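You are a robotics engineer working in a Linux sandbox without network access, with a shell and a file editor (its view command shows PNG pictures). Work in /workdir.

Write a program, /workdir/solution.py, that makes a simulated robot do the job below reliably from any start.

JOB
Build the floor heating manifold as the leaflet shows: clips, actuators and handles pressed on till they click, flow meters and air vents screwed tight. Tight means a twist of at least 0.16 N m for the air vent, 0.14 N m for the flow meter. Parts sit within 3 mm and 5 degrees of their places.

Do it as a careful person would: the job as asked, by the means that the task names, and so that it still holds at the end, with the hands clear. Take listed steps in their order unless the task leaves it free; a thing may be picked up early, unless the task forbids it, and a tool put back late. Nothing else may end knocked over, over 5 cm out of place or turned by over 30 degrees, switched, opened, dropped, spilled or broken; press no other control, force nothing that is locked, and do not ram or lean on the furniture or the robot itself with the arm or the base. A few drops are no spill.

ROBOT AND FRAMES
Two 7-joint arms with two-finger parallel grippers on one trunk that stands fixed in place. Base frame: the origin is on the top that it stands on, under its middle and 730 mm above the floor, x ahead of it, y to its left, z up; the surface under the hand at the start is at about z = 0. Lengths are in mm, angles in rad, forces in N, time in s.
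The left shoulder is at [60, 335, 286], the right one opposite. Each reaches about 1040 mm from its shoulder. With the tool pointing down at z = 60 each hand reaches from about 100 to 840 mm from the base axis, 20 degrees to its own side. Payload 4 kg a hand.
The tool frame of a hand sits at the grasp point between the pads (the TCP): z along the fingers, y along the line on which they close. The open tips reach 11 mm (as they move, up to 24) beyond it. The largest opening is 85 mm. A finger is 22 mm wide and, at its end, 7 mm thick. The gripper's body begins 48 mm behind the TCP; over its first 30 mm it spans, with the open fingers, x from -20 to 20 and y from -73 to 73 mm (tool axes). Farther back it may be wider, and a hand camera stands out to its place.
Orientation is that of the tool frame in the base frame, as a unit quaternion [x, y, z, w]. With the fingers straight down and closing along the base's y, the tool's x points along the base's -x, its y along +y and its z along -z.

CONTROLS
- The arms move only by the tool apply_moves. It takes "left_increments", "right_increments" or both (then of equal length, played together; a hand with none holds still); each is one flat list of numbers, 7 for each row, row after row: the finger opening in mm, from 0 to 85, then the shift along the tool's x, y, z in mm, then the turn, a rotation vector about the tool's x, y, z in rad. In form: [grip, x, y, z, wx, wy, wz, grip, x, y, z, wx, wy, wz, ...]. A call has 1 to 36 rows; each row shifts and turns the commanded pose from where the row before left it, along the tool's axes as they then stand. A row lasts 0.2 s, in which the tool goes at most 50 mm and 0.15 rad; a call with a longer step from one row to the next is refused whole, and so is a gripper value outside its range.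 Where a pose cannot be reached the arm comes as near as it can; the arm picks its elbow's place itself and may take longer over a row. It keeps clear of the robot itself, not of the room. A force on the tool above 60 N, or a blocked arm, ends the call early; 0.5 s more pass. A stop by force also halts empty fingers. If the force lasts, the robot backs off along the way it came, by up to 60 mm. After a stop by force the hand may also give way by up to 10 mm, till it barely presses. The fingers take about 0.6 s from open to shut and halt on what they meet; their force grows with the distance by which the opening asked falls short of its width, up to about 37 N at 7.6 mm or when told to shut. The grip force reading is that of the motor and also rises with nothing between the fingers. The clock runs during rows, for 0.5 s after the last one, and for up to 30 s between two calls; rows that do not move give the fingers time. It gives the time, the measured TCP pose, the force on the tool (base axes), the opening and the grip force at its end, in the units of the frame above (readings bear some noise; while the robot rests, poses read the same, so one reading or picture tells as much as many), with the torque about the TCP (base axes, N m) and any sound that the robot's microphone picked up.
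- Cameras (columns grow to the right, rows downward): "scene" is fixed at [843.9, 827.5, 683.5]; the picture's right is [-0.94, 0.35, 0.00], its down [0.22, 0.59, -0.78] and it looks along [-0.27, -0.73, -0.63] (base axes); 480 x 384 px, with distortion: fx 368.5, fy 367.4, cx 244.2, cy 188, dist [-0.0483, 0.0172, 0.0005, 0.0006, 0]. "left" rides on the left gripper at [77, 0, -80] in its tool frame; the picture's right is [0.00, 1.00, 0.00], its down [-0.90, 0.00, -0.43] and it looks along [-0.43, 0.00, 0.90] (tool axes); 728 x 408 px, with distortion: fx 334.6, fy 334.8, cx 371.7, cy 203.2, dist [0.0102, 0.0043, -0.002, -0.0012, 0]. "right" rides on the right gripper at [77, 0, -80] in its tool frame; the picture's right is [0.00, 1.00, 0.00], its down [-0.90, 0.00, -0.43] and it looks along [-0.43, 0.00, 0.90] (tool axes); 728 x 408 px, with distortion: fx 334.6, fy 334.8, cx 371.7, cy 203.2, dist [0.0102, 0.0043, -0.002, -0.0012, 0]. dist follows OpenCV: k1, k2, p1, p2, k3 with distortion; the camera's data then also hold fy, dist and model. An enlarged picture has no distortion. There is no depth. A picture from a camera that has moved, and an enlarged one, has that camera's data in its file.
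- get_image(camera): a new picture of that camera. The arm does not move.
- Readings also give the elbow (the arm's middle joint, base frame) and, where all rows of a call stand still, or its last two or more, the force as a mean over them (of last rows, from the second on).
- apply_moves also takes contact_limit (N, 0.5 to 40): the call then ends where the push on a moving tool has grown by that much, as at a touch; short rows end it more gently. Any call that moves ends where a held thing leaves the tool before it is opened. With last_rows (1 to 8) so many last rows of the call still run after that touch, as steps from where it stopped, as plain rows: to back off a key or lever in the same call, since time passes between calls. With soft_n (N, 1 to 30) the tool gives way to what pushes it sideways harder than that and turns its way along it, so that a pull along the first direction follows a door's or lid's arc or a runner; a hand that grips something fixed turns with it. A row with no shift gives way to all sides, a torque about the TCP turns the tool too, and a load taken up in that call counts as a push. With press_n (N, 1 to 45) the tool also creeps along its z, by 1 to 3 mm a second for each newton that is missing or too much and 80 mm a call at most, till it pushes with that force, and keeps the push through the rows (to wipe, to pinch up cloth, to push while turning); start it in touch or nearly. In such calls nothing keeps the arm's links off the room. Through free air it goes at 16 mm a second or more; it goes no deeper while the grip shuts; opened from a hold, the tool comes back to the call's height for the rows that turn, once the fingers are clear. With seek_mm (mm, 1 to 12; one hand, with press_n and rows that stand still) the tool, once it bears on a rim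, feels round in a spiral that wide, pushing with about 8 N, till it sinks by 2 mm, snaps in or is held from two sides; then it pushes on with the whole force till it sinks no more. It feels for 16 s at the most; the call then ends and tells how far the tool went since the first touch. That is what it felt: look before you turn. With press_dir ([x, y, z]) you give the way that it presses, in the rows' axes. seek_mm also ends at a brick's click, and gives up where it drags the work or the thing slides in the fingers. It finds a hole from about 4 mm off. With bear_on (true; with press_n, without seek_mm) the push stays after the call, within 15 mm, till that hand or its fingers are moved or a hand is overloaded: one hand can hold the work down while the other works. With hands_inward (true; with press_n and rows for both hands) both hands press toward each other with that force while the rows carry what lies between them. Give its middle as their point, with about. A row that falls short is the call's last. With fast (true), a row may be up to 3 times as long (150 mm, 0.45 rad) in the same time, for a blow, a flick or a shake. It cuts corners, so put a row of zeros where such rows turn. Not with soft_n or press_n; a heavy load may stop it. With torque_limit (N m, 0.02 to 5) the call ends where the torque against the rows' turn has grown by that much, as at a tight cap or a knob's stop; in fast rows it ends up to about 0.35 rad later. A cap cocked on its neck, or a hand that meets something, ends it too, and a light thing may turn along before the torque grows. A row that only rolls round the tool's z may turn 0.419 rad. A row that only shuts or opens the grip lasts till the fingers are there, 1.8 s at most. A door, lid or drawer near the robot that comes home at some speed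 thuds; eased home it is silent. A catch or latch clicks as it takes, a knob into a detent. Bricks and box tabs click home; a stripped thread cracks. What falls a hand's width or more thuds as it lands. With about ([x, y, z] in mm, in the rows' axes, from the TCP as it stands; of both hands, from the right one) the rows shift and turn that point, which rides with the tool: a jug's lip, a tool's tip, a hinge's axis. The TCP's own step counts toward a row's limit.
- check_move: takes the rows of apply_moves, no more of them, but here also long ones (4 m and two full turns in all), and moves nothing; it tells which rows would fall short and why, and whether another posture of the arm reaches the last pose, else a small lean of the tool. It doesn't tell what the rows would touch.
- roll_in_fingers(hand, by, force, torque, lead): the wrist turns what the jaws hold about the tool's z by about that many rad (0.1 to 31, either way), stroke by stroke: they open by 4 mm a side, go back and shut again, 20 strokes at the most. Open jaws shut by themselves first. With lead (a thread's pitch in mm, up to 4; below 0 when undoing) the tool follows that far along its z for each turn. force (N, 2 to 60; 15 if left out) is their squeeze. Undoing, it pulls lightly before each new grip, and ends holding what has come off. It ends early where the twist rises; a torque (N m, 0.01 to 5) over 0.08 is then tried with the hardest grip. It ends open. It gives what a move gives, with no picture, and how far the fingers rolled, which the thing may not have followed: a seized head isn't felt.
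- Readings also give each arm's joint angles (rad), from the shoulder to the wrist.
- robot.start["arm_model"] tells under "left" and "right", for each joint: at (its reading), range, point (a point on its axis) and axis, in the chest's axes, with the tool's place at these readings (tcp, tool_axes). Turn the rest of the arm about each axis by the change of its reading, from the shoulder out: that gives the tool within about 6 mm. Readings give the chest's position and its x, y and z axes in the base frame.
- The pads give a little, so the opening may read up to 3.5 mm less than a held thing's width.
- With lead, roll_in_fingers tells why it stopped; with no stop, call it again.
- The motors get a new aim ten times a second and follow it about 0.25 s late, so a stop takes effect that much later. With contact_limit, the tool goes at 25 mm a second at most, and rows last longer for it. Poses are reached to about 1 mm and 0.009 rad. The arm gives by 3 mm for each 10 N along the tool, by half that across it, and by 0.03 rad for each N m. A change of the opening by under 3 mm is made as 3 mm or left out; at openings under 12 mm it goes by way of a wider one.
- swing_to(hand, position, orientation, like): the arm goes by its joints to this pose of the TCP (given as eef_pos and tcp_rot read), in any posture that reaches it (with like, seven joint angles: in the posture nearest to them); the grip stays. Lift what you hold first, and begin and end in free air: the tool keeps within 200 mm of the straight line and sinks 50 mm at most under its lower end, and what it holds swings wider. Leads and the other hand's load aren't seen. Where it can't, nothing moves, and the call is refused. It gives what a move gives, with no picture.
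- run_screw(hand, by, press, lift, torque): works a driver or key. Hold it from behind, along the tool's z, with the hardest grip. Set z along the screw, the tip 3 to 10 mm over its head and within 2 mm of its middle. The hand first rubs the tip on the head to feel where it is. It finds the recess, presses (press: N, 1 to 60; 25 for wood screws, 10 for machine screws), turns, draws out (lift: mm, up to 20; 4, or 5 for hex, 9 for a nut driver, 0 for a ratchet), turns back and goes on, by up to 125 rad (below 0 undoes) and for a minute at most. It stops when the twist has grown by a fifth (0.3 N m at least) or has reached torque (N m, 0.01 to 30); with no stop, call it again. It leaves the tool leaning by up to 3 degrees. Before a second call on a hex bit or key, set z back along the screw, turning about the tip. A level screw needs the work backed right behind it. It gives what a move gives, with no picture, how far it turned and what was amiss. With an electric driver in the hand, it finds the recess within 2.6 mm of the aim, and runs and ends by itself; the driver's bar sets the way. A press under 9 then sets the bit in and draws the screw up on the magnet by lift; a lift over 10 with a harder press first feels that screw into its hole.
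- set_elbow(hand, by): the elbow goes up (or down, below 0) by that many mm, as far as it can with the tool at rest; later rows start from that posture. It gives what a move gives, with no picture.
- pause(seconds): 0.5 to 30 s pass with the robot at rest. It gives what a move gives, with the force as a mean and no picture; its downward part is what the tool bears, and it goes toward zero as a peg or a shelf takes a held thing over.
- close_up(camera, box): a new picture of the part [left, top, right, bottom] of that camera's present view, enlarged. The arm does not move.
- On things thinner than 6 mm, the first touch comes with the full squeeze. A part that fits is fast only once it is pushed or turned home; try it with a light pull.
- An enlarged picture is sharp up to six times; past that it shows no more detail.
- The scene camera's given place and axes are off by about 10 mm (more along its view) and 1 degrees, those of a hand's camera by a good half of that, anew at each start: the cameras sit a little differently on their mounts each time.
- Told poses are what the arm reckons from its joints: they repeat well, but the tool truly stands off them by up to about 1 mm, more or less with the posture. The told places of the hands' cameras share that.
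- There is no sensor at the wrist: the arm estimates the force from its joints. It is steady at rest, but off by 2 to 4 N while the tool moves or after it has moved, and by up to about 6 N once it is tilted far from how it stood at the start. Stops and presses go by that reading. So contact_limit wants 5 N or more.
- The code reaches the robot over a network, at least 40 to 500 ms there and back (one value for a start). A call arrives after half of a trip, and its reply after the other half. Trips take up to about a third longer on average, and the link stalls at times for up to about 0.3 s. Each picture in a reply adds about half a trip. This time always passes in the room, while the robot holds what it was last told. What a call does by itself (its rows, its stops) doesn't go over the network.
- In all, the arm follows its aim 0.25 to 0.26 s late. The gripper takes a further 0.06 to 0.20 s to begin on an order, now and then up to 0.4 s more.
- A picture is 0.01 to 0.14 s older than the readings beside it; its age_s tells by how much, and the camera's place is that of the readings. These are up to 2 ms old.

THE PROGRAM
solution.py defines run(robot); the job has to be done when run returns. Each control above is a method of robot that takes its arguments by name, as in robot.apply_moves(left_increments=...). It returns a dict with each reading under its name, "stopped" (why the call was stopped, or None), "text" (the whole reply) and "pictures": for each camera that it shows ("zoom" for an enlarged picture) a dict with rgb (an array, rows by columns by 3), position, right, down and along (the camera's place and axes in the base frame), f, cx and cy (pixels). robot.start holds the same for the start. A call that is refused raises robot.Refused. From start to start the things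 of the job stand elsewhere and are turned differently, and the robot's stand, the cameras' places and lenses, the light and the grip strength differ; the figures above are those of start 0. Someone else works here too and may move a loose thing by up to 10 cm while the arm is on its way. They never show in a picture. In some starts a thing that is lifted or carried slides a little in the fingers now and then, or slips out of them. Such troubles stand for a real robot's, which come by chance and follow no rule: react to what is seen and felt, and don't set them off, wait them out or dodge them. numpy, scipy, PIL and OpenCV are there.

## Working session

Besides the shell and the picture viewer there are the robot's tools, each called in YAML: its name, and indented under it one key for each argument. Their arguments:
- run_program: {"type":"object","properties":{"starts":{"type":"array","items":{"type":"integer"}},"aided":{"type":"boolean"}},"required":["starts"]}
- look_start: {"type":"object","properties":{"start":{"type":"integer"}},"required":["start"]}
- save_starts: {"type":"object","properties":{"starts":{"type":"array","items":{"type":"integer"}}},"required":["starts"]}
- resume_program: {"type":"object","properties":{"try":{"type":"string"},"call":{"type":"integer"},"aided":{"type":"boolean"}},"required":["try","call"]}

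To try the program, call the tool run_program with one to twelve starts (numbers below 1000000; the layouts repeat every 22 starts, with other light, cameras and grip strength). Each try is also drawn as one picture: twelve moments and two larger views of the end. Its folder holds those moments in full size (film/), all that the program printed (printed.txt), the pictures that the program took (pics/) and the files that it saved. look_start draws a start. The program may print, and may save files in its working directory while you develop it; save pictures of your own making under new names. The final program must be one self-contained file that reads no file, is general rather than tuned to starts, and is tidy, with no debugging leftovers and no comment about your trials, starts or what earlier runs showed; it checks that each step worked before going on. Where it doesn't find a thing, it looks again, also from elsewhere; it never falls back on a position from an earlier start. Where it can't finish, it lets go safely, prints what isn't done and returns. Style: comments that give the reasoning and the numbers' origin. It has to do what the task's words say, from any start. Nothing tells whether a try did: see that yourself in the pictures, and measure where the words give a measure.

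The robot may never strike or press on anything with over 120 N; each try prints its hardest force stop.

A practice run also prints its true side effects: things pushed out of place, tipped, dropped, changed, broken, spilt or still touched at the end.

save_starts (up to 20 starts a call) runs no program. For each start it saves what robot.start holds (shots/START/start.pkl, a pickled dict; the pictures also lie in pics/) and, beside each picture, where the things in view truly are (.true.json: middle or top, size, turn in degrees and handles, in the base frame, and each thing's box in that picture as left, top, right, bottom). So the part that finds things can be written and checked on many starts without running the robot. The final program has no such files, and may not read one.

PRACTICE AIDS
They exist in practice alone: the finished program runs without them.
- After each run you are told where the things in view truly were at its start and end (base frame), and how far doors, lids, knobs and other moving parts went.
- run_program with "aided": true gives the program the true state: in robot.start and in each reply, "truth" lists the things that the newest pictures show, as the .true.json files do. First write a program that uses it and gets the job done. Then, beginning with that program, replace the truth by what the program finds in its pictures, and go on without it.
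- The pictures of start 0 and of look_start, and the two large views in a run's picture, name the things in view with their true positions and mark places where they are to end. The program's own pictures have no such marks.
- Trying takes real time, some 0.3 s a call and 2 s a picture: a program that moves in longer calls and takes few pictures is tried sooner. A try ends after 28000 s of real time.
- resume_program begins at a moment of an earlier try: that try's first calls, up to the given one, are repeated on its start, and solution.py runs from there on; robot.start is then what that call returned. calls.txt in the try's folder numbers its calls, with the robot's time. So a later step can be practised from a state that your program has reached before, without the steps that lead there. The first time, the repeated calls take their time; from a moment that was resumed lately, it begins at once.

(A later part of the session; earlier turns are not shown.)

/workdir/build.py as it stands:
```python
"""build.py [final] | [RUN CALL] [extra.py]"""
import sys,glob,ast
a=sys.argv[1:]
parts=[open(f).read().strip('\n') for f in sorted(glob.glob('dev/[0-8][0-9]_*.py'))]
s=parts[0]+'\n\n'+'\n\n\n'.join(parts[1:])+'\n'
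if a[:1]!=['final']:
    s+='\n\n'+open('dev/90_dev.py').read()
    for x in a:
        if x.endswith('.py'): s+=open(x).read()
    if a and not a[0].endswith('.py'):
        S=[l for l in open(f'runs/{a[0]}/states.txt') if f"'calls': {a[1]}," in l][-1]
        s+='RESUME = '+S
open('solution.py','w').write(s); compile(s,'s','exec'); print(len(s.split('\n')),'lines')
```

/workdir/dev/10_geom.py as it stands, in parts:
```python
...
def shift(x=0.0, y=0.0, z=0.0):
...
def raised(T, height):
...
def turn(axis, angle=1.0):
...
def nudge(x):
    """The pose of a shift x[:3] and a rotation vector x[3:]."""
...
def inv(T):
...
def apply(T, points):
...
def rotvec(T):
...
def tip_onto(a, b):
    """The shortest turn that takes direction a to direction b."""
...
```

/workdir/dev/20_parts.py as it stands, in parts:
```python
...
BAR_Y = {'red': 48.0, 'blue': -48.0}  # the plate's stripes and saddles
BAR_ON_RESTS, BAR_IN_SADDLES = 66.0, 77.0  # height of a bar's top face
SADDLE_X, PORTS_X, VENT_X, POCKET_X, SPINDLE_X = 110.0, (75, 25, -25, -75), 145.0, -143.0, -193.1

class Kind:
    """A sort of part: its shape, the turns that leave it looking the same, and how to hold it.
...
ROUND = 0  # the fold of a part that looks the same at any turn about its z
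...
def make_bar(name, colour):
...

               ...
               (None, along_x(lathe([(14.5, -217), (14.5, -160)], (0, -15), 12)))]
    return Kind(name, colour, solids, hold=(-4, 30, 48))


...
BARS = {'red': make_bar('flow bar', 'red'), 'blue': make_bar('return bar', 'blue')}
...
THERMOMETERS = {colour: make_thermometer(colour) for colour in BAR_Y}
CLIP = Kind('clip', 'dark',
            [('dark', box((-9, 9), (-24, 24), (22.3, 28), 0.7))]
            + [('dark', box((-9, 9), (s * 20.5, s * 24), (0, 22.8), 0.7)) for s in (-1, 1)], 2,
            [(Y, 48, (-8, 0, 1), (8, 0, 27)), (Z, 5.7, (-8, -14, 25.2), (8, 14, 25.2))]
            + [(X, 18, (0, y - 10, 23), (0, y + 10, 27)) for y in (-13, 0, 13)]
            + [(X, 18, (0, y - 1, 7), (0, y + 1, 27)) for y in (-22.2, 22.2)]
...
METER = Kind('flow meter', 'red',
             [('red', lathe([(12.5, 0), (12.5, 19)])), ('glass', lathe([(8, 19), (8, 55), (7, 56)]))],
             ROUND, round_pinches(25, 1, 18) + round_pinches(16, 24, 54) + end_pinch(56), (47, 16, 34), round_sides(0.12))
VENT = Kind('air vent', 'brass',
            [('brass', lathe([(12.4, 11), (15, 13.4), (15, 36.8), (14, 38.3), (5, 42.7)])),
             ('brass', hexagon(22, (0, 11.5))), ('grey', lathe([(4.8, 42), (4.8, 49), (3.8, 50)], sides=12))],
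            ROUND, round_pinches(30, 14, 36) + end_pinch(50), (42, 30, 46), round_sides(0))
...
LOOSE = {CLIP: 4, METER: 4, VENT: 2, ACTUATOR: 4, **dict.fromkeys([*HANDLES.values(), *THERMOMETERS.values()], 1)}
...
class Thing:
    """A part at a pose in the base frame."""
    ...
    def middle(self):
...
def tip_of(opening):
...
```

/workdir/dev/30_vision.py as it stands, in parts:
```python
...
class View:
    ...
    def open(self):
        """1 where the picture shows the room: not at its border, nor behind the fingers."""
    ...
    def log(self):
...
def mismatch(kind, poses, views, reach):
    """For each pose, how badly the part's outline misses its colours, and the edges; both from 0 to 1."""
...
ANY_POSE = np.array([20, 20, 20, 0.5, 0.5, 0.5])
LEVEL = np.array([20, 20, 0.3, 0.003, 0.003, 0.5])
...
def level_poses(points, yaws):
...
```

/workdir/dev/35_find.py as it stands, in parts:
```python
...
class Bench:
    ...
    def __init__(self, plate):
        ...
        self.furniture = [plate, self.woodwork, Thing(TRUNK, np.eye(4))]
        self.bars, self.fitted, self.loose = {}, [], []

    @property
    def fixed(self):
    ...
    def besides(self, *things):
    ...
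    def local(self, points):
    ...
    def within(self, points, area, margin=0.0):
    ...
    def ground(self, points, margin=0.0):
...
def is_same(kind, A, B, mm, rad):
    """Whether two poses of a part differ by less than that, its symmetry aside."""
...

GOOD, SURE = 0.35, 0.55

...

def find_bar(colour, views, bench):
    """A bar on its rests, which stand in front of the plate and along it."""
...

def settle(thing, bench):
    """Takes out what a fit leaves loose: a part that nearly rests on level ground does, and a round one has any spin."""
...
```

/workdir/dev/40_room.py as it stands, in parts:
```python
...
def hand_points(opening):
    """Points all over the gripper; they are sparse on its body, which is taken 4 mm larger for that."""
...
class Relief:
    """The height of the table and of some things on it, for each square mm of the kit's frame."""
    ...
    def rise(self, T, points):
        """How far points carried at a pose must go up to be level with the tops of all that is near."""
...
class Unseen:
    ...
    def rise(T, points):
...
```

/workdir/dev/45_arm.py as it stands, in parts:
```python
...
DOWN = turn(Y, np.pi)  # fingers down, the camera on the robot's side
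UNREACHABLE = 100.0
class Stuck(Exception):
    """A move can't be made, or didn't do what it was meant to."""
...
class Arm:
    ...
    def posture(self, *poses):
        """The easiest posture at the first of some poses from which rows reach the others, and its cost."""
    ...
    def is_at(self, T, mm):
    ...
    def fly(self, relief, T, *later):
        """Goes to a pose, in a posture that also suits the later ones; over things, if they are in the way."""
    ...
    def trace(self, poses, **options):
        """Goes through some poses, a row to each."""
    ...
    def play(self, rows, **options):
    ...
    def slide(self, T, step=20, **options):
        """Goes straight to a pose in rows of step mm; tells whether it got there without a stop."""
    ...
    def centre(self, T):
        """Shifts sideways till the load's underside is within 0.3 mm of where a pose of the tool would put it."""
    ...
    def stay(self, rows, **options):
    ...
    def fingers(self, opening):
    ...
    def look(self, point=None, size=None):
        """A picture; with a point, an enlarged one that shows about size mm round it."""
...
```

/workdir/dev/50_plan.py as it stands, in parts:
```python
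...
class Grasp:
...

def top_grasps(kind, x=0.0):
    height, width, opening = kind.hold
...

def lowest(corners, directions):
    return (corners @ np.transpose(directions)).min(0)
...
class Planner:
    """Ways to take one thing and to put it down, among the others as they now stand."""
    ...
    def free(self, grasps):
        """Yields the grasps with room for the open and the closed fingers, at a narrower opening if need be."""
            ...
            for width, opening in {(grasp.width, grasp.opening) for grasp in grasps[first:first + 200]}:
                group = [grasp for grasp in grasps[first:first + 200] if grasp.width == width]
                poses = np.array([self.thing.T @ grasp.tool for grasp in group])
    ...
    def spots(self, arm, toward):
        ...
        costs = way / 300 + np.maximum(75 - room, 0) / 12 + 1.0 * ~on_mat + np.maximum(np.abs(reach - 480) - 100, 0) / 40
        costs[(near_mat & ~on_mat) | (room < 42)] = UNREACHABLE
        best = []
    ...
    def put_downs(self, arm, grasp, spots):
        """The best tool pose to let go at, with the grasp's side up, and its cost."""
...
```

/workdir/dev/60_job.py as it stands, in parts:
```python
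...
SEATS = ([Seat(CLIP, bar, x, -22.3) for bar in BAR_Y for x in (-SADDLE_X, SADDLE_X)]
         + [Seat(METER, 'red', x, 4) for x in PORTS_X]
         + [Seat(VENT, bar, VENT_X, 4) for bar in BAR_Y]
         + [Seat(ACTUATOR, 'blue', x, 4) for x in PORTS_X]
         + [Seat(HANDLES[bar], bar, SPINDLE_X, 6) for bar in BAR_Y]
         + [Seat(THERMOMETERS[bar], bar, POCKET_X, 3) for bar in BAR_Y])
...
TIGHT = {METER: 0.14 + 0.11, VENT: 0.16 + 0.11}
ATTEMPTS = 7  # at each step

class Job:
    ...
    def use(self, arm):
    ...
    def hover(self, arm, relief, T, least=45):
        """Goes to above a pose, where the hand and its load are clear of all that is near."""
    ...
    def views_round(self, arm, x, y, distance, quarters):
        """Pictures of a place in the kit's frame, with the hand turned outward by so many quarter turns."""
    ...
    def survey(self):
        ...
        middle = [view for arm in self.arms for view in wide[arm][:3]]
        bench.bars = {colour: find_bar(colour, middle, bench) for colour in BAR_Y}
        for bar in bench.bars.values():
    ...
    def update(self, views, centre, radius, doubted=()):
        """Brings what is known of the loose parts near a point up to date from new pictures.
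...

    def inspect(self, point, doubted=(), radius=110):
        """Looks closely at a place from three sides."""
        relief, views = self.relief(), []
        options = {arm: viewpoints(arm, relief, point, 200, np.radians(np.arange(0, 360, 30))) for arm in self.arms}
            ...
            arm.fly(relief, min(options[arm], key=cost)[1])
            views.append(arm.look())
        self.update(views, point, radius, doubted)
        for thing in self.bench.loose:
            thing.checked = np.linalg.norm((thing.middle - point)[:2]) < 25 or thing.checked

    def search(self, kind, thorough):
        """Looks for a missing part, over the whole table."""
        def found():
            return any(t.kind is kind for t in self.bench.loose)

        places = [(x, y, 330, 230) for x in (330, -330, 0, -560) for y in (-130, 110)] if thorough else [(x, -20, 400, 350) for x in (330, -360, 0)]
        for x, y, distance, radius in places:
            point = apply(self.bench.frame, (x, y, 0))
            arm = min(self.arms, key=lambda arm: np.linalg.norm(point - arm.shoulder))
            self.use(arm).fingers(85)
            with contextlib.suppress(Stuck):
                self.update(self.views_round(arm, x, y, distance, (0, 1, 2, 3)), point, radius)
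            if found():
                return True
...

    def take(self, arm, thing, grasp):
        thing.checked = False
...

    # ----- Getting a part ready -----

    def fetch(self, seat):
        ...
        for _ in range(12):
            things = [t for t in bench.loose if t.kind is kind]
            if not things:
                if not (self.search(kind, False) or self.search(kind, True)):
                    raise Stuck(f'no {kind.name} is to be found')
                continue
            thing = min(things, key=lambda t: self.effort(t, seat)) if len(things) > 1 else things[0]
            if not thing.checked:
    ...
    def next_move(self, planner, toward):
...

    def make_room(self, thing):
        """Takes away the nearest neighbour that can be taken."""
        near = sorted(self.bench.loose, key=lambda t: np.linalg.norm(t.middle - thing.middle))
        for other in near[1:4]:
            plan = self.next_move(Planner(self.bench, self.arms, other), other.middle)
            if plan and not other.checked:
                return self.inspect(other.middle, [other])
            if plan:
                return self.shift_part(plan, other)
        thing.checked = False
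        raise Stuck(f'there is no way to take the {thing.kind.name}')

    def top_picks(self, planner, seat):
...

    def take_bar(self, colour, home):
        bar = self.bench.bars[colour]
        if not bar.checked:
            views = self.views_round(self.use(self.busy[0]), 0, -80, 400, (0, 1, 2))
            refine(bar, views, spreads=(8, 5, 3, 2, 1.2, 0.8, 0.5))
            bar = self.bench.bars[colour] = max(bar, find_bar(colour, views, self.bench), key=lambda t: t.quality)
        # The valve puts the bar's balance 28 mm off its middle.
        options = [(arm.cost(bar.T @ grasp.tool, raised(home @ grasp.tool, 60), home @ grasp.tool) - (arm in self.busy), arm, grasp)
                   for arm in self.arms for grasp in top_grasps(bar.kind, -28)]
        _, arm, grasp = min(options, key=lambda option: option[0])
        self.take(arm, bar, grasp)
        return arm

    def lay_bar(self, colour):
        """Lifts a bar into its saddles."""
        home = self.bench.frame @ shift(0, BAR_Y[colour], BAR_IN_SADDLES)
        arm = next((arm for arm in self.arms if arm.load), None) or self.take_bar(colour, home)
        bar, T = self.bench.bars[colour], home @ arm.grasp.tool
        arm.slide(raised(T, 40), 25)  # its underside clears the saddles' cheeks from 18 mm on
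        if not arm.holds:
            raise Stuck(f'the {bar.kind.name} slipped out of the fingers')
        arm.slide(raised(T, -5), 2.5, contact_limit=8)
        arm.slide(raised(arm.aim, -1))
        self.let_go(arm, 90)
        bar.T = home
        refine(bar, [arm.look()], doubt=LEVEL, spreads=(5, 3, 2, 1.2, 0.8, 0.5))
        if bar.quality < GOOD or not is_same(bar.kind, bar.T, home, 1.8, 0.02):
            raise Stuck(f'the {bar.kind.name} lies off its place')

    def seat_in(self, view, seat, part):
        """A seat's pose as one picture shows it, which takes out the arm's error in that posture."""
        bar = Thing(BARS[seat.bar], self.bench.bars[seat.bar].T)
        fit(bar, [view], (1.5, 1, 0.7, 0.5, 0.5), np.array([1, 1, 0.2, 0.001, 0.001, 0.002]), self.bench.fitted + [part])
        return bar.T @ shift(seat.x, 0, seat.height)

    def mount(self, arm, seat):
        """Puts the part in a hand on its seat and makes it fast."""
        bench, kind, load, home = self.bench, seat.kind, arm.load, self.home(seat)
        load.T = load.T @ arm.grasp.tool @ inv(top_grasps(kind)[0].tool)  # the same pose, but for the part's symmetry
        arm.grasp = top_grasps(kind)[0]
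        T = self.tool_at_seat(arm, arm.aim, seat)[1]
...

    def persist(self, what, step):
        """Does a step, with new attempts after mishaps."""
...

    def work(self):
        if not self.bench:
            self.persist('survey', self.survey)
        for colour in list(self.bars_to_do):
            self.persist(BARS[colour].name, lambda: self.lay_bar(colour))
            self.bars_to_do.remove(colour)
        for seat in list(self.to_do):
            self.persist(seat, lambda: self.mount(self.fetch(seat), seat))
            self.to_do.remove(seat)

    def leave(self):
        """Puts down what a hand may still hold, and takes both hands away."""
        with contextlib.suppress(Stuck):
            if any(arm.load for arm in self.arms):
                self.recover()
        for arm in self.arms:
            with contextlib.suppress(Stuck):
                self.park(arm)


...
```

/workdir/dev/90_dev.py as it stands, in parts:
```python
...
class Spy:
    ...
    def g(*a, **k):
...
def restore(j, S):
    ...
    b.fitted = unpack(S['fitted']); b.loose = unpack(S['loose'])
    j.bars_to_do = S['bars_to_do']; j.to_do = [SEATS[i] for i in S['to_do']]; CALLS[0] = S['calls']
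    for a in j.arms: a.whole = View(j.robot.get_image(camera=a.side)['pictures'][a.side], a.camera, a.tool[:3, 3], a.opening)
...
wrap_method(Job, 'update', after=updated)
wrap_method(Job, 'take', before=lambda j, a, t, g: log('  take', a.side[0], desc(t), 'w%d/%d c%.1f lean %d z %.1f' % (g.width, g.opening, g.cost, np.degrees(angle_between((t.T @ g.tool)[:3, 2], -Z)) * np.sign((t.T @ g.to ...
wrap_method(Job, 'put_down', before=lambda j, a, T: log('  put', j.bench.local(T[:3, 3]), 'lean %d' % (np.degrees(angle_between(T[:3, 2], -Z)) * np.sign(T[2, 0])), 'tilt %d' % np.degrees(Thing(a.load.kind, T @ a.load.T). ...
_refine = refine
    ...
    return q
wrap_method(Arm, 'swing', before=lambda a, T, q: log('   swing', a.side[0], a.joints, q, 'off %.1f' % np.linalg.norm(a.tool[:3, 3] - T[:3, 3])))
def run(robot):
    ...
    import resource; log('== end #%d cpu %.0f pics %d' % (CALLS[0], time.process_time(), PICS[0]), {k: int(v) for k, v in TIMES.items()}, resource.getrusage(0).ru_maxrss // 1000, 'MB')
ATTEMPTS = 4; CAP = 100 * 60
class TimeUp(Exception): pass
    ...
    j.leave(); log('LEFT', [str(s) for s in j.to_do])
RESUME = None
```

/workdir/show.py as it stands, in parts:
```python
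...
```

```bash
cd /workdir; cat > dev/ed.py <<'E'
def sub(f, a, b, n=1):
    s=open(f).read(); assert s.count(a)>=1, (f,a[:60]); assert n!=1 or s.count(a)==1, (f,a[:60],s.count(a)); open(f,'w').write(s.replace(a,b))
def between(f, a, b, new):
    s=open(f).read(); i=s.index(a); j=s.index(b,i) if b else len(s); open(f,'w').write(s[:i]+new+s[j:])
PA,V,F,RO,A,P,J,D=('dev/%s.py'%n for n in '20_parts 30_vision 35_find 40_room 45_arm 50_plan 60_job 90_dev'.split())
E
python3 - <<'E'
exec(open('dev/ed.py').read())
between(F,"def find_bar(","def settle(",'''def find_bar(colour, views, bench, low, high):
    """A bar whose tube lies within bounds on its place and on its roll, pitch and yaw in the kit's frame."""
    kind, rng = BARS[colour], np.random.default_rng(0)

    def poses(x):
        T = level_poses(x[:, :3], x[:, 5])
        T[:, :3, :3] = Rotation.from_euler('xyz', x[:, 3:]).as_matrix()
        return bench.frame @ T @ inv(TUBE)

    def cost(x, size):
        return mismatch(kind, poses(x), views, 5 + 7 * size).sum(0)

    x = rng.uniform(low, high, (6000, 6))
    costs = cost(x, 1.2)
    for size, lines in ((1, 100), (0.8, 80), (0.6, 60), (0.5, 50), (0.4, 40), (0.3, 30), (0.2, 20), (0.15, 20)):
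        steps = rng.normal(0, size, (lines, 24, 6)) * [8, 4, 5, 0.2, 0.025, 0.025] * rng.uniform(0.3, 1.5, (lines, 24, 1))
        steps[:, 0] = 0
        x = np.clip(x[np.argsort(costs)[:lines], None] + steps, low, high)
        costs = cost(x.reshape(-1, 6), size).reshape(lines, 24)
        x, costs = x[np.arange(lines), costs.argmin(1)], costs.min(1)
    bars = [Thing(kind, T) for T in poses(x[np.argsort(costs)[:5]])]
    return max(bars, key=lambda bar: refine(bar, views, doubt=np.where(np.equal(low, high), LEVEL, ANY_POSE)))


''')
sub(F,"""        self.bars, self.fitted, self.loose = {}, [], []
""","""        self.bars, self.fitted, self.loose = {}, [], []
        self.reserved = (-280, 220), (-280, 130)  # nothing is put down there: the manifold's place and the bars' way to it
""")
sub(PA,"""SADDLE_X, PORTS_X""","""TUBE = shift(z=-15)  # the middle of a bar's tube, which is 30 mm square
SADDLE_X, PORTS_X""")
sub(PA,"return Kind(name, colour, solids, hold=(-4, 30, 48))","return Kind(name, colour, solids)")
sub(P,"costs[(near_mat & ~on_mat) | (room < 42)] = UNREACHABLE","costs[(near_mat & ~on_mat) | (room < 42) | bench.within(points, bench.reserved)] = UNREACHABLE")
between(P,"def top_grasps(","def lowest(",'''def top_grasps(kind):
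    height, width, opening = kind.hold
    turns = np.arange(0, 2 * np.pi, np.pi / (12 if kind.fold == ROUND else 1))
    return [Grasp(shift(z=height) @ turn(Z, a) @ DOWN, width, opening) for a in turns]


def bar_grasps(bar):
    """Grasps across a bar's tube, best at its balance, which the valve puts 28 mm off its middle.

    They go deep, so that a bar that slides down stays between the fingers.  The closing fingers
    square up a bar that lies rolled by up to 0.6 rad against them.
    """
    roll = np.arctan2(bar.T[2, 1], bar.T[2, 2])
    return sorted((Grasp(TUBE @ shift(x) @ turn(X, off) @ shift(z=height) @ turn(Z, a) @ DOWN, 30, opening,
                         abs(x + 28) / 15 + height / 8 + 2 * abs(off) + 2 * abs(roll + off) + opening / 60)
                   for x in (-28, -46, -10) for off in {np.clip(lean - roll, -0.6, 0.6) for lean in (-0.3, -0.15, 0, 0.15, 0.3)}
                   for height in (-3, 4, 11, 18) for opening in (52, 66, 82) for a in (0, np.pi)), key=lambda grasp: grasp.cost)


''')
sub(P,"group = [grasp for grasp in grasps[first:first + 200] if grasp.width == width]","group = [grasp for grasp in grasps[first:first + 200] if (grasp.width, grasp.opening) == (width, opening)]")

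sub(J,"bench.bars = {colour: find_bar(colour, middle, bench) for colour in BAR_Y}",
"""on_rests = [(x, y, BAR_ON_RESTS - 15, 0, 0, 0) for x, y in ((-30, -230), (30, -100))]
        bench.bars = {colour: find_bar(colour, middle, bench, *on_rests) for colour in BAR_Y}""")
sub(J,"""    def inspect(self, point, doubted=(), radius=110):
        \"\"\"Looks closely at a place from three sides.\"\"\"
""","""    def views_of(self, point):
        \"\"\"Close pictures of a place from three sides.\"\"\"
""")
sub(J,"""            views.append(arm.look())
        self.update(views, point, radius, doubted)
        for thing in self.bench.loose:
            thing.checked = np.linalg.norm((thing.middle - point)[:2]) < 25 or thing.checked

    def search(self, kind, thorough):
        \"\"\"Looks for a missing part, over the whole table.\"\"\"
        def found():
            return any(t.kind is kind for t in self.bench.loose)

""","""            views.append(arm.look())
        return views

    def inspect(self, point, doubted=(), radius=110):
        views = self.views_of(point)
        self.update(views, point, radius, doubted)
        for thing in self.bench.loose:
            thing.checked = np.linalg.norm((thing.middle - point)[:2]) < 25 or thing.checked
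        return views

    def candidates(self, kind):
        \"\"\"The loose parts of a kind, but for those that a close look has hardly borne out.\"\"\"
        return [t for t in self.bench.loose if t.kind is kind and (t.quality > FAIR or not t.checked)]

    def search(self, kind, thorough):
        \"\"\"Looks for a missing part, over the whole table.\"\"\"
""")
sub(J,"            if found():","            if self.candidates(kind):")
sub(F,"GOOD, SURE = 0.35, 0.55","GOOD, FAIR, SURE = 0.35, 0.45, 0.55  # a part in plain view gets about 0.7, and what only looks like one under 0.45")

between(J,"    def take(self","    # ----- Getting a part ready",'''    def grip(self, arm, thing, grasp, slack=3.2):
        """Closes the fingers on a thing, which may be slack mm wider than thought; gives how far they came down."""
        bench, kind = self.bench, thing.kind
        thing.checked = False
        self.use(arm).fingers(grasp.opening)
        height = self.hover(arm, self.relief(), thing.T @ grasp.tool)
        # A last look, in the posture of the grasp, takes out the arm's own error and shows if the thing was moved.
        seen = Thing(kind, thing.T)
        refine(seen, [arm.look(thing.middle, 2 * kind.shape.radius + 50)], bench.besides(thing, bench.woodwork), doubt=LEVEL)
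        moved = not is_same(kind, seen.T, thing.T, 4, 0.15)
        if seen.quality < (SURE + 0.05 if moved else GOOD + 0.05):
            raise Stuck(f'the {kind.name} is not where it was')
        thing.T = seen.T
        if moved and not any(g.opening == grasp.opening for g in Planner(bench, self.arms, thing).free([grasp])):
            raise Stuck(f'the {kind.name} has moved too near to something')
        T = raised(thing.T @ grasp.tool, 0.6)  # the arm ends a descent about that much low
        if not arm.is_at(raised(T, height), 2):
            arm.slide(raised(T, height))
        if not arm.slide(T, 4, contact_limit=8) and arm.tool[2, 3] > T[2, 3] + 1.5:
            raise Stuck(f'the hand met something on its way down to the {kind.name}')
        arm.fingers(0)
        if not -3.2 < arm.opening - grasp.width < slack:
            arm.fingers(grasp.opening)
            raise Stuck(f'the fingers missed the {kind.name}')
        # The pads centre the thing between them; the other ways it stays as far off as the tool is.
        off = (inv(arm.tool) @ thing.T @ grasp.tool)[:3, 3] * [1, 0, 1]
        arm.load, arm.grasp = Thing(kind, shift(*off) @ inv(grasp.tool)), grasp
        bench.loose = [t for t in bench.loose if t is not thing]
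        return height

    def take(self, arm, thing, grasp):
        height = self.grip(arm, thing, grasp)
        arm.slide(raised(arm.aim, height), 12)

    def check_load(self, arm, hangs=False):
        """Looks whether the load still sits in the fingers as it was taken; if it slid, notes how it sits now.

        One picture hardly tells distance, but a load that hangs straight down can only have slid along the fingers.
        """
        load = arm.load
        view = arm.look(apply(arm.tool, load.middle), 2 * load.kind.shape.radius + 30)
        view.tool = np.eye(4)
        doubt = np.array([0.2, 0.3, 4, 0.01, 0.01, 0.01] if hangs else [3, 0.5, 3, 0.01, 0.15, 0.01])
        trials = [Thing(load.kind, shift(*down * arm.tool[2, :3] * [-1, 0, -1]) @ load.T) for down in (0, 4, 8, -5)]
        seen = max(trials, key=lambda t: refine(t, [view], doubt=doubt))
        if seen.quality > GOOD and not is_same(load.kind, seen.T, load.T, 1.8, 0.06):
            load.T = seen.T

    def put_down(self, arm, T, by_touch=False):
        """Sets the load down with the tool at about T; by_touch, wherever it meets the ground."""
        goal = T @ inv(arm.grasp.tool)
        height = self.hover(arm, self.relief(), T, 25)
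        self.check_load(arm)
        T = goal @ inv(arm.load.T)
        if arm.slide(raised(T, 7), 4, contact_limit=8) or by_touch:
            arm.slide(raised(T, -10 if by_touch else -1.5), 1, contact_limit=5)
        if arm.tool[2, 3] > T[2, 3] + 5 and not by_touch:
            raise Stuck(f'something is in the way of the {arm.load.kind.name}')
        thing = Thing(arm.load.kind, arm.tool @ arm.load.T)
        settle(thing, self.bench)
        thing.quality, thing.checked = SURE, thing.tilt < 0.1 and not by_touch  # what lies may roll
        self.bench.loose.append(thing)
        self.let_go(arm, max(Relief(self.bench, [thing]).rise(arm.tool, hand_points(arm.grasp.opening)) + 15, height))

    def let_go(self, arm, height):
        arm.load = None
        arm.fingers(arm.grasp.opening)
        if not arm.is_at(arm.aim, 1.2):  # what was left of a push has let the tool spring forward
            arm.aim = arm.tool
        arm.slide(raised(arm.aim, height), 12)

    def shift_part(self, plan, thing):
        _, arm, grasp, T = plan
        self.take(arm, thing, grasp)
        self.put_down(arm, T)

    def recover(self):
        """After a mishap: puts down what a hand still holds, lifts it clear, and looks for what it lost."""
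        for arm in list(self.busy):
            if arm.load and arm.load.kind not in LOOSE:
                arm.slide(raised(arm.aim, -60), 2.5, contact_limit=8)
                self.bench.bars[arm.load.kind.colour].T = arm.tool @ arm.load.T
                self.let_go(arm, 60)
            arm.slide(raised(arm.aim, np.clip(self.relief().rise(arm.aim, arm.points) + 15, 1, 150)), 8)
            if arm.load:
                self.put_aside(arm)
            elif arm.lost:
                lost, arm.lost = arm.lost, None
                self.look_for(lost)

    def put_aside(self, arm):
        thing = Thing(arm.load.kind, arm.tool @ arm.load.T)
        ups = np.vstack([Z, *thing.kind.sides])
        arm.grasp = dataclasses.replace(arm.grasp, tool=inv(arm.load.T), up=ups[(ups @ arm.load.T[2, :3]).argmin()])
        planner = Planner(self.bench, self.arms, thing)
        spots = [spot for spot in planner.spots(arm, thing.middle) if np.linalg.norm((spot[1] - thing.middle)[:2]) > 50]
        T = planner.put_downs(arm, arm.grasp, spots)[0] if spots else None
        if T is None:
            raise Stuck(f'there is no free place for the {thing.kind.name}')
        self.put_down(arm, T, by_touch=True)

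    def look_for(self, lost):
        """Looks below where a thing left the fingers; over its seat, it may have dropped onto that."""
        if lost.kind not in LOOSE:
            self.bench.bars[lost.kind.colour].T = lost.T
            return
        views, seat = self.inspect(lost.middle * [1, 1, 0] + 30 * Z, radius=160), self.to_do[0]
        if seat.kind is lost.kind and np.linalg.norm((lost.T - self.home(seat))[:2, 3]) < 40:
            part = self.on_seat(seat, views)
            self.bench.loose += [part] * part.checked

    def on_seat(self, seat, views):
        """The part that best fits some pictures on or just over a seat."""
        part = max((Thing(seat.kind, raised(self.home(seat), z)) for z in (0, 5, 10, 16)), key=lambda t: refine(t, views, self.bench.fixed))
        part.checked = bool(part.quality > FAIR + 0.05)
        return part

''')
sub(J,"""            things = [t for t in bench.loose if t.kind is kind]
            if not things:
                if not (self.search(kind, False) or self.search(kind, True)):
                    raise Stuck(f'no {kind.name} is to be found')
                continue
""","""            if not (self.candidates(kind) or self.search(kind, False)):
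                self.search(kind, True)
            things = self.candidates(kind) or [t for t in bench.loose if t.kind is kind]
            if not things:
                raise Stuck(f'no {kind.name} is to be found')
""")
sub(J,"""    def make_room(self, thing):
        \"\"\"Takes away the nearest neighbour that can be taken.\"\"\"
        near = sorted(self.bench.loose, key=lambda t: np.linalg.norm(t.middle - thing.middle))
        for other in near[1:4]:
            plan = self.next_move(Planner(self.bench, self.arms, other), other.middle)
            if plan and not other.checked:
                return self.inspect(other.middle, [other])
            if plan:
                return self.shift_part(plan, other)
        thing.checked = False
        raise Stuck(f'there is no way to take the {thing.kind.name}')
""","""    def take_away(self, thing):
        \"\"\"Does the next thing toward getting a part out of the way; tells whether there is any.\"\"\"
        plan = self.next_move(Planner(self.bench, self.arms, thing), thing.middle)
        if plan and thing.checked:
            self.shift_part(plan, thing)
        elif plan:
            self.inspect(thing.middle, [thing])
        return bool(plan)

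    def make_room(self, thing):
        \"\"\"Takes away the nearest neighbour that can be taken.\"\"\"
        near = sorted((t for t in self.bench.loose if t is not thing), key=lambda t: np.linalg.norm(t.middle - thing.middle))
        if not any(self.take_away(other) for other in near[:3]):
            thing.checked = False
            raise Stuck(f'there is no way to take the {thing.kind.name}')

    def clear_site(self):
        \"\"\"Takes away the parts that the bars' ends would lie on or cover.\"\"\"
        bench = self.bench
        self.inspect(apply(bench.frame, (SPINDLE_X, 0, 30)))
        for _ in range(12):
            sites = [((-242, 180), (y - 38, y + 38)) for y in BAR_Y.values()]
            things = [t for t in bench.loose if t.quality > FAIR and any(bench.within(apply(t.T, t.kind.shape.corners), site).any() for site in sites)]
            if not things:
                return
            if not any(self.take_away(thing) for thing in things):
                self.make_room(things[0])
""")

between(J,"    def take_bar(self","    def persist(self",'''    def take_bar(self, colour, home):
        bench = self.bench
        bar = bench.bars[colour]
        if not bar.checked:  # it was dropped or laid badly, and may lie any way near where it was last
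            y = bench.local(bar.middle)[1]
            views = self.views_round(self.use(self.busy[0]), -28, y, 360, (0, 1, 2, 3))
            refine(bar, views, spreads=(8, 5, 3, 2, 1.2, 0.8, 0.5))
            found = find_bar(colour, views, bench, (-40, y - 80, 28, -2, -0.12, -0.25), (40, y + 80, 85, 2, 0.12, 0.25))
            bar = bench.bars[colour] = max(bar, found, key=lambda t: t.quality)
        options = []
        for grasp in itertools.islice(Planner(bench, self.arms, bar).free(bar_grasps(bar)), 12):
            squared = TUBE @ tip_onto(grasp.tool[:3, 2], -Z) @ inv(TUBE) @ grasp.tool
            options += [(grasp.cost + arm.cost(bar.T @ grasp.tool, raised(home @ squared, 40), home @ squared) - (arm in self.busy), arm, grasp, squared)
                        for arm in self.arms]
        cost, arm, grasp, squared = min(options, key=lambda option: option[0], default=[UNREACHABLE] * 4)
        if cost > UNREACHABLE - 2:
            raise Stuck(f'there is no way to take the {bar.kind.name}')
        self.grip(arm, bar, grasp, 13)
        arm.load.T = arm.load.T @ grasp.tool @ inv(squared)
        return arm

    def lay_bar(self, colour):
        """Lifts a bar into its saddles.  It weighs 8 N, so it goes slowly and just clear of what lies below."""
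        bench, home = self.bench, self.bench.frame @ shift(0, BAR_Y[colour], BAR_IN_SADDLES)
        arm = self.take_bar(colour, home)
        bar = bench.bars[colour]
        relief, points = Relief(bench, bench.besides(bar)), arm.points
        way = inv(arm.aim) @ home @ inv(arm.load.T)
        poses = [arm.aim @ nudge(x) for x in np.linspace(np.zeros(6), [*way[:3, 3], *rotvec(way)], 34)]
        poses = [raised(T, max(relief.rise(T, points) + 6, 0)) for T in poses]
        arm.slide(poses[0], 5)
        arm.trace(poses[1:], contact_limit=15)
        self.check_load(arm)
        T = home @ inv(arm.load.T)
        arm.slide(raised(T, max(arm.tool[2, 3] - T[2, 3], 24)), 5)  # its underside clears the saddles' cheeks from 18 mm on
        arm.slide(raised(T, -5), 2.5, contact_limit=8)
        arm.slide(raised(arm.aim, -1))
        self.let_go(arm, 100)
        bar.T = home
        refine(bar, [arm.look()], doubt=LEVEL, spreads=(5, 3, 2, 1.2, 0.8, 0.5))
        if bar.quality < GOOD or not is_same(bar.kind, bar.T, home, 1.8, 0.02):
            raise Stuck(f'the {bar.kind.name} lies off its place')

    def seat_in(self, view, seat, part):
        """A seat's pose as one picture shows it, which takes out the arm's error in that posture."""
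        bar = Thing(BARS[seat.bar], self.bench.bars[seat.bar].T)
        fit(bar, [view], (1.5, 1, 0.7, 0.5, 0.5), np.array([1, 1, 0.2, 0.001, 0.001, 0.002]), self.bench.fitted + [part])
        return bar.T @ shift(seat.x, 0, seat.height)

    def skirt(self, arm, relief, T):
        """Carries a part along the manifold's front rather than over it, where it could fall out of reach."""
        (x0, y0, _), (x1, y1, _) = self.bench.local([arm.tool[:3, 3], T[:3, 3]])
        top = raised(T, relief.rise(T, arm.points) + 14)
        for x, y in [(x0, LANE)] * bool(y0 > LANE + 30) + [(x1, LANE)]:
            W = shift(*self.bench.frame[:3, :2] @ (x - x1, y - y1)) @ top
            if max(x0, x1) > -130 and relief.rise(W, arm.points) < -10 and arm.cost(W, T) < 3:
                arm.fly(relief, W, T)

    def mount(self, arm, seat):
        """Puts the part in a hand on its seat and makes it fast."""
        bench, kind, load, home = self.bench, seat.kind, arm.load, self.home(seat)
        load.T = load.T @ arm.grasp.tool @ inv(top_grasps(kind)[0].tool)  # the same pose, but for the part's symmetry
        arm.grasp = top_grasps(kind)[0]
        T, relief = self.tool_at_seat(arm, arm.aim, seat)[1], self.relief()
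        spin = inv(home) @ T @ inv(arm.grasp.tool)
        if kind not in (CLIP, METER, VENT):
            self.skirt(arm, relief, T)
        height = self.hover(arm, relief, T, 30)
        self.check_load(arm, hangs=True)
        T = self.seat_in(arm.look(home[:3, 3], 150), seat, Thing(kind, arm.tool @ load.T)) @ spin @ inv(load.T)
        if not arm.slide(raised(T, 22), 5, contact_limit=8):  # no stud or pocket stands over 17 mm high
            raise Stuck(f'something is in the way of the {kind.name}')
        arm.centre(T)
        arm.clicked = False
        arm.slide(raised(arm.aim, T[2, 3] - 2 - arm.tool[2, 3]), 1.6, contact_limit=5)
        if kind in TIGHT:
            self.screw(arm, T, TIGHT[kind])
        elif kind in THERMOMETERS.values():
            self.seek(arm, T, 2.5)
        else:
            self.press(arm, T)
        self.let_go(arm, height + 5)
        self.confirm(arm, seat)
        bench.fitted.append(Thing(kind, home))

    def confirm(self, arm, seat):
        """Looks whether a part has stayed on its seat; in doubt, from three more sides."""
        home = self.home(seat)
        view = arm.look(home[:3, 3], 150)
        home = self.seat_in(view, seat, Thing(seat.kind, home))
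        part = Thing(seat.kind, home)
        refine(part, [view], self.bench.fixed, doubt=np.array([0.5, 0.5, 3, 0.03, 0.03, 0.1]))
        if part.quality < FAIR or not is_same(seat.kind, part.T, home, 2.5, 0.07):
            part = self.on_seat(seat, self.views_of(home[:3, 3]))
            if part.quality < GOOD or not is_same(seat.kind, part.T, home, 3, 0.09):
                self.bench.loose += [part] * part.checked
                raise Stuck(f'the {seat.kind.name} does not sit on its seat')

    def seek(self, arm, T, gap):
        """If a part stops more than gap mm above its place: presses lightly, and then feels round for the seat."""
        def is_high():
            return arm.tool[2, 3] > T[2, 3] + gap

        if is_high():
            arm.stay(2, press_n=6)
            if is_high():
                arm.stay(3, press_n=9, seek_mm=3)  # a wider circle would lever the bar out of its clips
            missed = is_high()
            arm.stay(2, press_n=2)
            if missed:
                raise Stuck(f'the {arm.load.kind.name} does not find its seat')

    def press(self, arm, T):
        """Presses a part on, harder and harder, till it clicks."""
        self.seek(arm, T, 3.5)
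        for force in (25, 36, 45):
            if not arm.clicked:
                arm.stay(5, press_n=force)
        if not arm.clicked:  # the force reads up to 4 N high; 3 mm more of the arm's give make 10 N
            arm.play([(0, 0, 1, 0, 0, 0)] * 3 + [np.zeros(6)] * 2)
        arm.stay(5, press_n=2)
        if not arm.clicked:
            raise Stuck(f'the {arm.load.kind.name} does not click')

    def screw(self, arm, T, torque):
        """Turns a part till the twist rises to torque.  Its thread has three turns of 1.5 mm: 18.8 rad."""
        self.seek(arm, T, 6)
        total = 0
        for _ in range(4):
            angle, tight = arm.roll(31, torque=torque, lead=1.5)
            total += angle
            if tight and total > 16:
                return
            if total > 30:
                break
        for _ in range(2):  # it has jammed or never caught, so it comes off again
            arm.roll(-12, lead=-1.5)
        raise Stuck(f'the {arm.load.kind.name} does not go tight')

    def press_again(self, seat):
        """Presses on a fitted clip with the shut fingers."""
        arm, (_, T) = min(((arm, self.tool_at_seat(arm, arm.aim, seat)) for arm in self.arms), key=lambda o: o[1][0] - (o[0] in self.busy))
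        T = raised(T, tip_of(0))
        self.use(arm).fingers(0)
        height = self.hover(arm, self.relief(), T, 20)
        arm.slide(raised(T, -2), 2.5, contact_limit=5)
        arm.stay(5, press_n=42)
        arm.slide(raised(arm.aim, height + 12), 6)

''')
between(J,"    def work(self):","    def leave(self):",'''    def work(self):
        if not self.bench:
            self.persist('survey', self.survey)
        if len(self.bars_to_do) == 2:
            self.persist('clearing', self.clear_site)
        for colour in list(self.bars_to_do):
            self.persist(BARS[colour].name, lambda: self.lay_bar(colour))
            self.bars_to_do.remove(colour)
        self.bench.reserved = (-280, 220), (LANE, 130)
        for seat in list(self.to_do):
            self.persist(seat, lambda: self.mount(self.fetch(seat), seat))
            self.to_do.remove(seat)
            if any(arm.popped for arm in self.arms):  # a clip was heard to let go
                for clip in (s for s in SEATS if s.kind is CLIP and s not in self.to_do):
                    self.persist(clip, lambda: self.press_again(clip))
                for arm in self.arms:
                    arm.popped = False

''')
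sub(J,"ATTEMPTS = 7  # at each step","LANE = -125  # the kit's y along the manifold's front, clear of the plate\nATTEMPTS = 7  # at each step")
# harness
sub(D,"wrap_method(Job, 'take',","wrap_method(Job, 'grip',")
sub(D,"before=lambda j, a, t, g: log('  take'","before=lambda j, a, t, g, *_: log('  take'")
sub(D,"before=lambda j, a, T: log('  put'","before=lambda j, a, T, **_: log('  put'")
sub(D,"""wrap_method(Arm, 'swing', before=lambda a, T, q: log('   swing', a.side[0], a.joints, q, 'off %.1f' % np.linalg.norm(a.tool[:3, 3] - T[:3, 3])))""",
"""wrap_method(Arm, 'swing', before=lambda a, route: log('   swing', a.side[0], *route))
wrap_method(Arm, 'centre', before=lambda a, T: LAST.append(((T - a.tool) @ a.load.T)[:2, 3]), after=lambda r, a, T: log('   #%d centre' % CALLS[0], LAST.pop(), ((T - a.tool) @ a.load.T)[:2, 3], 'Tz %.1f' % T[2, 3]))
wrap_method(Job, 'on_seat', after=lambda r, j, s, views: (log('   on_seat', desc(r)), record('update', views, [r])))
_find_bar = find_bar
def find_bar(colour, views, *a):
    t = _find_bar(colour, views, *a); record('update', views, [t])
    log('   #%d find_bar' % CALLS[0], desc(t), np.degrees(Rotation.from_matrix((inv(JOB[0].bench.frame) @ t.T)[:3, :3]).as_euler('xyz'))); return t""")
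between(D,"ATTEMPTS = 4;","RESUME = None","""CAP = 150 * 60
class TimeUp(Exception): pass
def EXTRA(j):
    try: j.work()
    except Stuck as e: print('GAVE UP', e)
    j.leave(); log('LEFT', [str(s) for s in j.to_do])
""")
sub(D,"    j.bars_to_do = S['bars_to_do'];","    j.bars_to_do = S['bars_to_do']; b.reserved = b.reserved if j.bars_to_do else ((-280, 220), (LANE, 130));")
E
python3 build.py; cat > dev/t12.py <<'E'
# offline: seat_in spacing and in-hand doubt on run 019
exec(open('dev/v0.py').read())
for name in sys.argv[1:]:
    r=Run(name); seen=set(); out=[]; hs=[]
    for f in r.fits:
        tag=f['tags'][0]; t=unpack(f['things'])
        if f['what']=='one' and 'before' not in f:
            b=r.bench(tag); v=r.view(tag); c=t[0].kind.colour; bar=Thing(BARS[c],b.bars[c].T); m0=bar.middle
            seat=SEATS[b.S['to_do'][0]]
            q=fit(bar,[v],(1.5,1,.7,.5,.5),np.array([1,1,.2,.001,.001,.002]),b.fitted+[Thing(seat.kind,b.bars[c].T@shift(seat.x,0,seat.height))]*(tag-1 not in seen))
            d=(bar.middle-m0)@b.frame[:3,:3]; d0=(t[0].middle-m0)@b.frame[:3,:3]
            out.append('%s%d q%.2f (%.1f %.1f|%.1f %.1f)'%(seat.kind.name[:1] if ' ' not in seat.kind.name else seat.kind.name.split()[1][0].upper(),seat.x,q,*d[:2],*d0[:2]))
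        if f['what']=='hand' and tag not in seen:
            seen.add(tag); v=r.view(tag)
            if v.tool[2,2]<-0.999:
                v.tool=np.eye(4); T0=f['before']; k=t[0].kind
                ts=[Thing(k,shift(z=z)@T0) for z in (0,4,8,-5)]; s=max(ts,key=lambda t:refine(t,[v],doubt=np.array([.2,.3,4,.01,.01,.01])))
                hs.append('%s q%.2f %s'%(k.name[-5:],s.quality,(s.middle-Thing(k,T0).middle).round(1)))
    print(name,'; '.join(out[::2])); print('   ','; '.join(hs))
E
OMP_NUM_THREADS=1 python3 dev/t12.py 019_start2 019_start7
```

```text
2100 lines
019_start2 c-110 q0.47 (-1.1 0.5|-1.1 0.5); c110 q0.36 (-0.9 0.1|-0.8 -0.0); c-110 q0.53 (-1.3 0.8|-1.3 0.8); c110 q0.33 (0.5 -0.1|0.3 -0.1); M75 q0.57 (0.1 -0.1|0.2 0.0); M25 q0.60 (-0.3 0.3|-0.2 0.3); M-25 q0.51 (0.6 0.0|0.6 0.1); M-75 q0.41 (-0.7 0.6|-0.7 0.6); V145 q0.56 (0.2 -0.1|0.0 0.0); V145 q0.61 (0.4 0.6|0.0 0.5); a75 q0.11 (0.4 0.1|-0.2 0.1); a25 q0.55 (-0.7 0.5|-0.6 0.5); a-25 q0.21 (-0.1 0.0|-0.0 0.1); a-75 q0.35 (0.3 0.2|0.4 0.2); H-193 q0.52 (0.4 0.3|0.5 0.3); H-193 q0.53 (0.8 0.4|0.8 0.4); T-143 q0.49 (1.9 0.2|0.1 0.2); T-143 q0.16 (0.1 0.0|0.1 0.2)
    clip q0.74 [-0.2  0.   0.6]; clip q0.76 [-0.1  0.   0.5]; clip q0.78 [-0.1  0.   0.8]; clip q0.76 [-0.   0.   1.2]; clip q0.77 [-0.2 -0.1  0.6]; meter q0.66 [-0.1  0.  -0.8]; meter q0.64 [-0. -0.  0.]; meter q0.64 [-0.   0.   0.1]; meter q0.67 [0.  0.  0.2];  vent q0.65 [ 0.   0.1 -0.1];  vent q0.65 [ 0.   0.1 -0.3]; uator q0.71 [ 0.   0.  -0.1]; uator q0.68 [-0.1 -0.  -0.3]; uator q0.73 [ 0.   0.  -0.1]; uator q0.75 [-0.  -0.  -0.3]; andle q0.73 [ 0.  -0.   0.5]; andle q0.73 [-0.   0.   0.6]; meter q0.76 [-0.   0.1 -0. ]; meter q0.72 [-0.   0.1  0.3]
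019_start7 c-110 q0.44 (0.6 0.3|0.6 0.3); c110 q0.55 (0.4 0.1|0.4 0.0); c-110 q0.58 (0.8 0.3|0.8 0.3); c110 q0.54 (0.5 -0.3|0.4 -0.3); M75 q0.58 (-0.3 -0.2|-0.2 -0.2); M25 q0.30 (0.1 -0.6|0.1 -0.6); M-25 q0.54 (0.0 0.7|-0.0 0.7); M-75 q0.38 (0.5 0.8|0.5 0.9); V145 q0.52 (1.1 -1.0|0.0 0.0); V145 q0.26 (0.7 0.1|-0.5 0.2); a75 q0.12 (-0.3 -0.1|-0.2 -0.3); a25 q0.51 (-0.4 -1.4|-0.3 -1.4); a-25 q0.51 (-0.3 -1.1|-0.3 -1.1); a-75 q0.34 (0.1 -0.1|0.1 -0.1); H-193 q0.56 (1.1 1.0|0.5 0.7)
    clip q0.67 [-0.1 -0.1  4.1]; clip q0.66 [-0.1 -0.1  0.2]; clip q0.74 [-0.2 -0.1  0.4]; clip q0.65 [-0.1 -0.1  6.2]; meter q0.63 [ 0.   0.2 -0.8]; meter q0.67 [-0.   0.2 -0.1]; meter q0.65 [-0.   0.2 -0.2]; meter q0.64 [-0.   0.2 -0.4];  vent q0.63 [ 0.1  0.2 -0.2];  vent q0.60 [ 0.1 -0.1 -0.1]; uator q0.71 [ 0.1  0.2 -0.7]; uator q0.69 [ 0.1 -0.1 -0.5]; uator q0.68 [ 0.1 -0.1  2.8]; uator q0.70 [ 0.1 -0.1 -0.4]; uator q0.76 [-0.  -0.2  2.5]; andle q0.77 [-0.  -0.  -0.1]; andle q0.75 [ 0.  -0.2  0.4]
```

```bash
cd /workdir; grep -E "^== .*mount (actuator at (75|-25)|.*thermo|air)|local bar" runs/019_start2/log.txt | grep -A1 "^==" | grep -v '^--' | cut -c1-90; python3 show.py 019_start2 0.6 3 $(grep -E "^== .*mount (actuator at (75|-25)|.*thermo|air)|local bar" runs/019_start2/log.txt | grep -A1 "^==" | grep "local bar" | sed 's/ *#\([0-9]*\).*/\1/')
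```

```text
== #470 mount air vent at 145 mm on the flow bar (cpu 112, pics 119, 3648 s, sim 1349)
   #473 local bar 0.00 [0. 0. 0.]
== #505 mount air vent at 145 mm on the return bar (cpu 116, pics 128, 4082 s, sim 1504)
   #508 local bar 0.55 [ 0.   0.5 -0. ]
== #543 mount actuator at 75 mm on the return bar (cpu 127, pics 137, 4626 s, sim 1688)
   #546 local bar 0.26 [-0.2  0.1  0. ]
== #619 mount actuator at -25 mm on the return bar (cpu 141, pics 155, 4968 s, sim 1839)
   #622 local bar 0.61 [-0.   0.1 -0. ]
== #765 mount red thermometer at -143 mm on the flow bar (cpu 153, pics 189, 5601 s, sim 2
   #768 local bar 0.44 [ 0.1  0.2 -0. ]
== #789 mount blue thermometer at -143 mm on the return bar (cpu 155, pics 196, 5710 s, si
   #792 local bar 0.29 [ 0.1  0.2 -0. ]
```

View /workdir/v/m1.png

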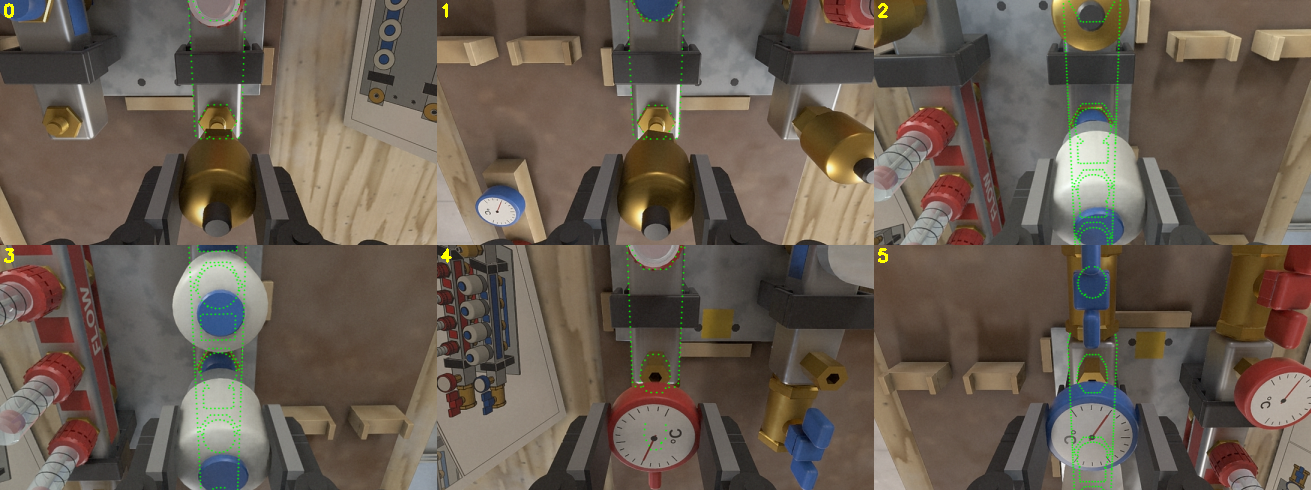

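```bash
cd /workdir; cat > dev/t12.py <<'E'
# offline: seat_in on recorded runs
exec(open('dev/v0.py').read())
for name in sys.argv[1:]:
    r=Run(name); seen=set(); out=[]
    for f in r.fits:
        tag=f['tags'][0]; t=unpack(f['things'])
        if f['what']=='hand': seen.add(tag)
        if f['what']=='one' and 'before' not in f and tag-1 in seen:
            b=r.bench(tag); v=r.view(tag); c=t[0].kind.colour; bar=Thing(BARS[c],b.bars[c].T); m0=bar.middle
            k=unpack(b.S['loads'][0][0] if b.S['loads'][0] else b.S['loads'][1][0])[0].kind
            x=(inv(bar.T)@v.tool)[0,3]
            q=fit(bar,[v],(1.5,1,.7,.5,.5),np.array([1,1,.2,.001,.001,.002]),b.fitted+[Thing(k,v.tool@inv(top_grasps(k)[0].tool))])
            d=(bar.middle-m0)@b.frame[:3,:3]; d0=(t[0].middle-m0)@b.frame[:3,:3]
            out.append('%s%d q%.2f (%.1f %.1f|%.1f %.1f)'%(k.name[:1] if ' ' not in k.name else k.name.split()[1][0].upper(),x,q,*d[:2],*d0[:2]))
    print(name,'; '.join(out[4:]))
E
OMP_NUM_THREADS=1 python3 dev/t12.py 019_start2 019_start7 019_start5 019_start8
```

```text
019_start2 M74 q0.65 (0.1 -0.1|0.2 0.0); M24 q0.67 (-0.3 0.3|-0.2 0.3); M-25 q0.63 (0.6 0.0|0.6 0.1); M-75 q0.52 (-0.7 0.6|-0.7 0.6); V144 q0.59 (0.3 -0.2|0.0 0.0); V144 q0.63 (0.4 0.6|0.0 0.5); a75 q0.27 (-0.8 0.8|-0.2 0.1); a24 q0.66 (-0.7 0.5|-0.6 0.5); a-25 q0.58 (-0.1 0.0|-0.0 0.1); a-74 q0.61 (0.3 0.2|0.4 0.2); H-192 q0.56 (0.4 0.3|0.5 0.3); H-193 q0.56 (0.8 0.4|0.8 0.4); T-142 q0.51 (1.8 0.2|0.1 0.2); T-142 q0.22 (0.1 0.1|0.1 0.2)
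019_start7 M74 q0.66 (-0.3 -0.2|-0.2 -0.2); M25 q0.42 (0.1 -0.6|0.1 -0.6); M-24 q0.64 (0.0 0.7|-0.0 0.7); M-74 q0.50 (0.5 0.8|0.5 0.9); V145 q0.55 (1.1 -1.0|0.0 0.0); V145 q0.43 (0.8 0.1|-0.5 0.2); a75 q0.22 (-0.3 -0.1|-0.2 -0.3); a24 q0.63 (-0.4 -1.4|-0.3 -1.4); a-24 q0.63 (-0.3 -1.1|-0.3 -1.1); a-75 q0.59 (0.1 -0.1|0.1 -0.1); H-192 q0.65 (1.3 1.0|0.5 0.7)
019_start5 M75 q0.66 (0.2 -0.2|0.2 -0.3); M24 q0.66 (1.1 -0.5|1.1 -0.4); M-24 q0.60 (0.6 -0.2|0.6 -0.2); M-73 q0.39 (0.9 0.6|-0.1 0.7); V144 q0.63 (0.1 -0.9|0.0 0.0); V144 q0.69 (-0.2 0.4|-0.3 0.4); a75 q0.61 (0.2 0.2|0.2 0.2); a25 q0.60 (0.7 0.2|0.7 0.2); a-25 q0.30 (0.0 0.0|0.2 0.0); a-75 q0.57 (0.8 0.0|0.7 -0.1)
019_start8 M74 q0.67 (-0.0 0.3|-0.0 0.3); M24 q0.48 (0.9 -0.7|0.6 -0.6); M-24 q0.62 (-0.4 -0.2|-0.5 -0.2); M-75 q0.53 (-0.2 0.2|-0.2 0.2); V145 q0.63 (0.5 -0.3|0.0 0.0); V144 q0.66 (-0.0 0.0|-0.3 -0.0); a75 q0.58 (0.7 -1.2|0.1 -0.3); a25 q0.50 (0.9 -1.1|0.0 0.0); a-25 q0.58 (0.5 -1.0|0.2 -1.0); a-75 q0.52 (0.6 -0.8|0.5 -0.6)
```

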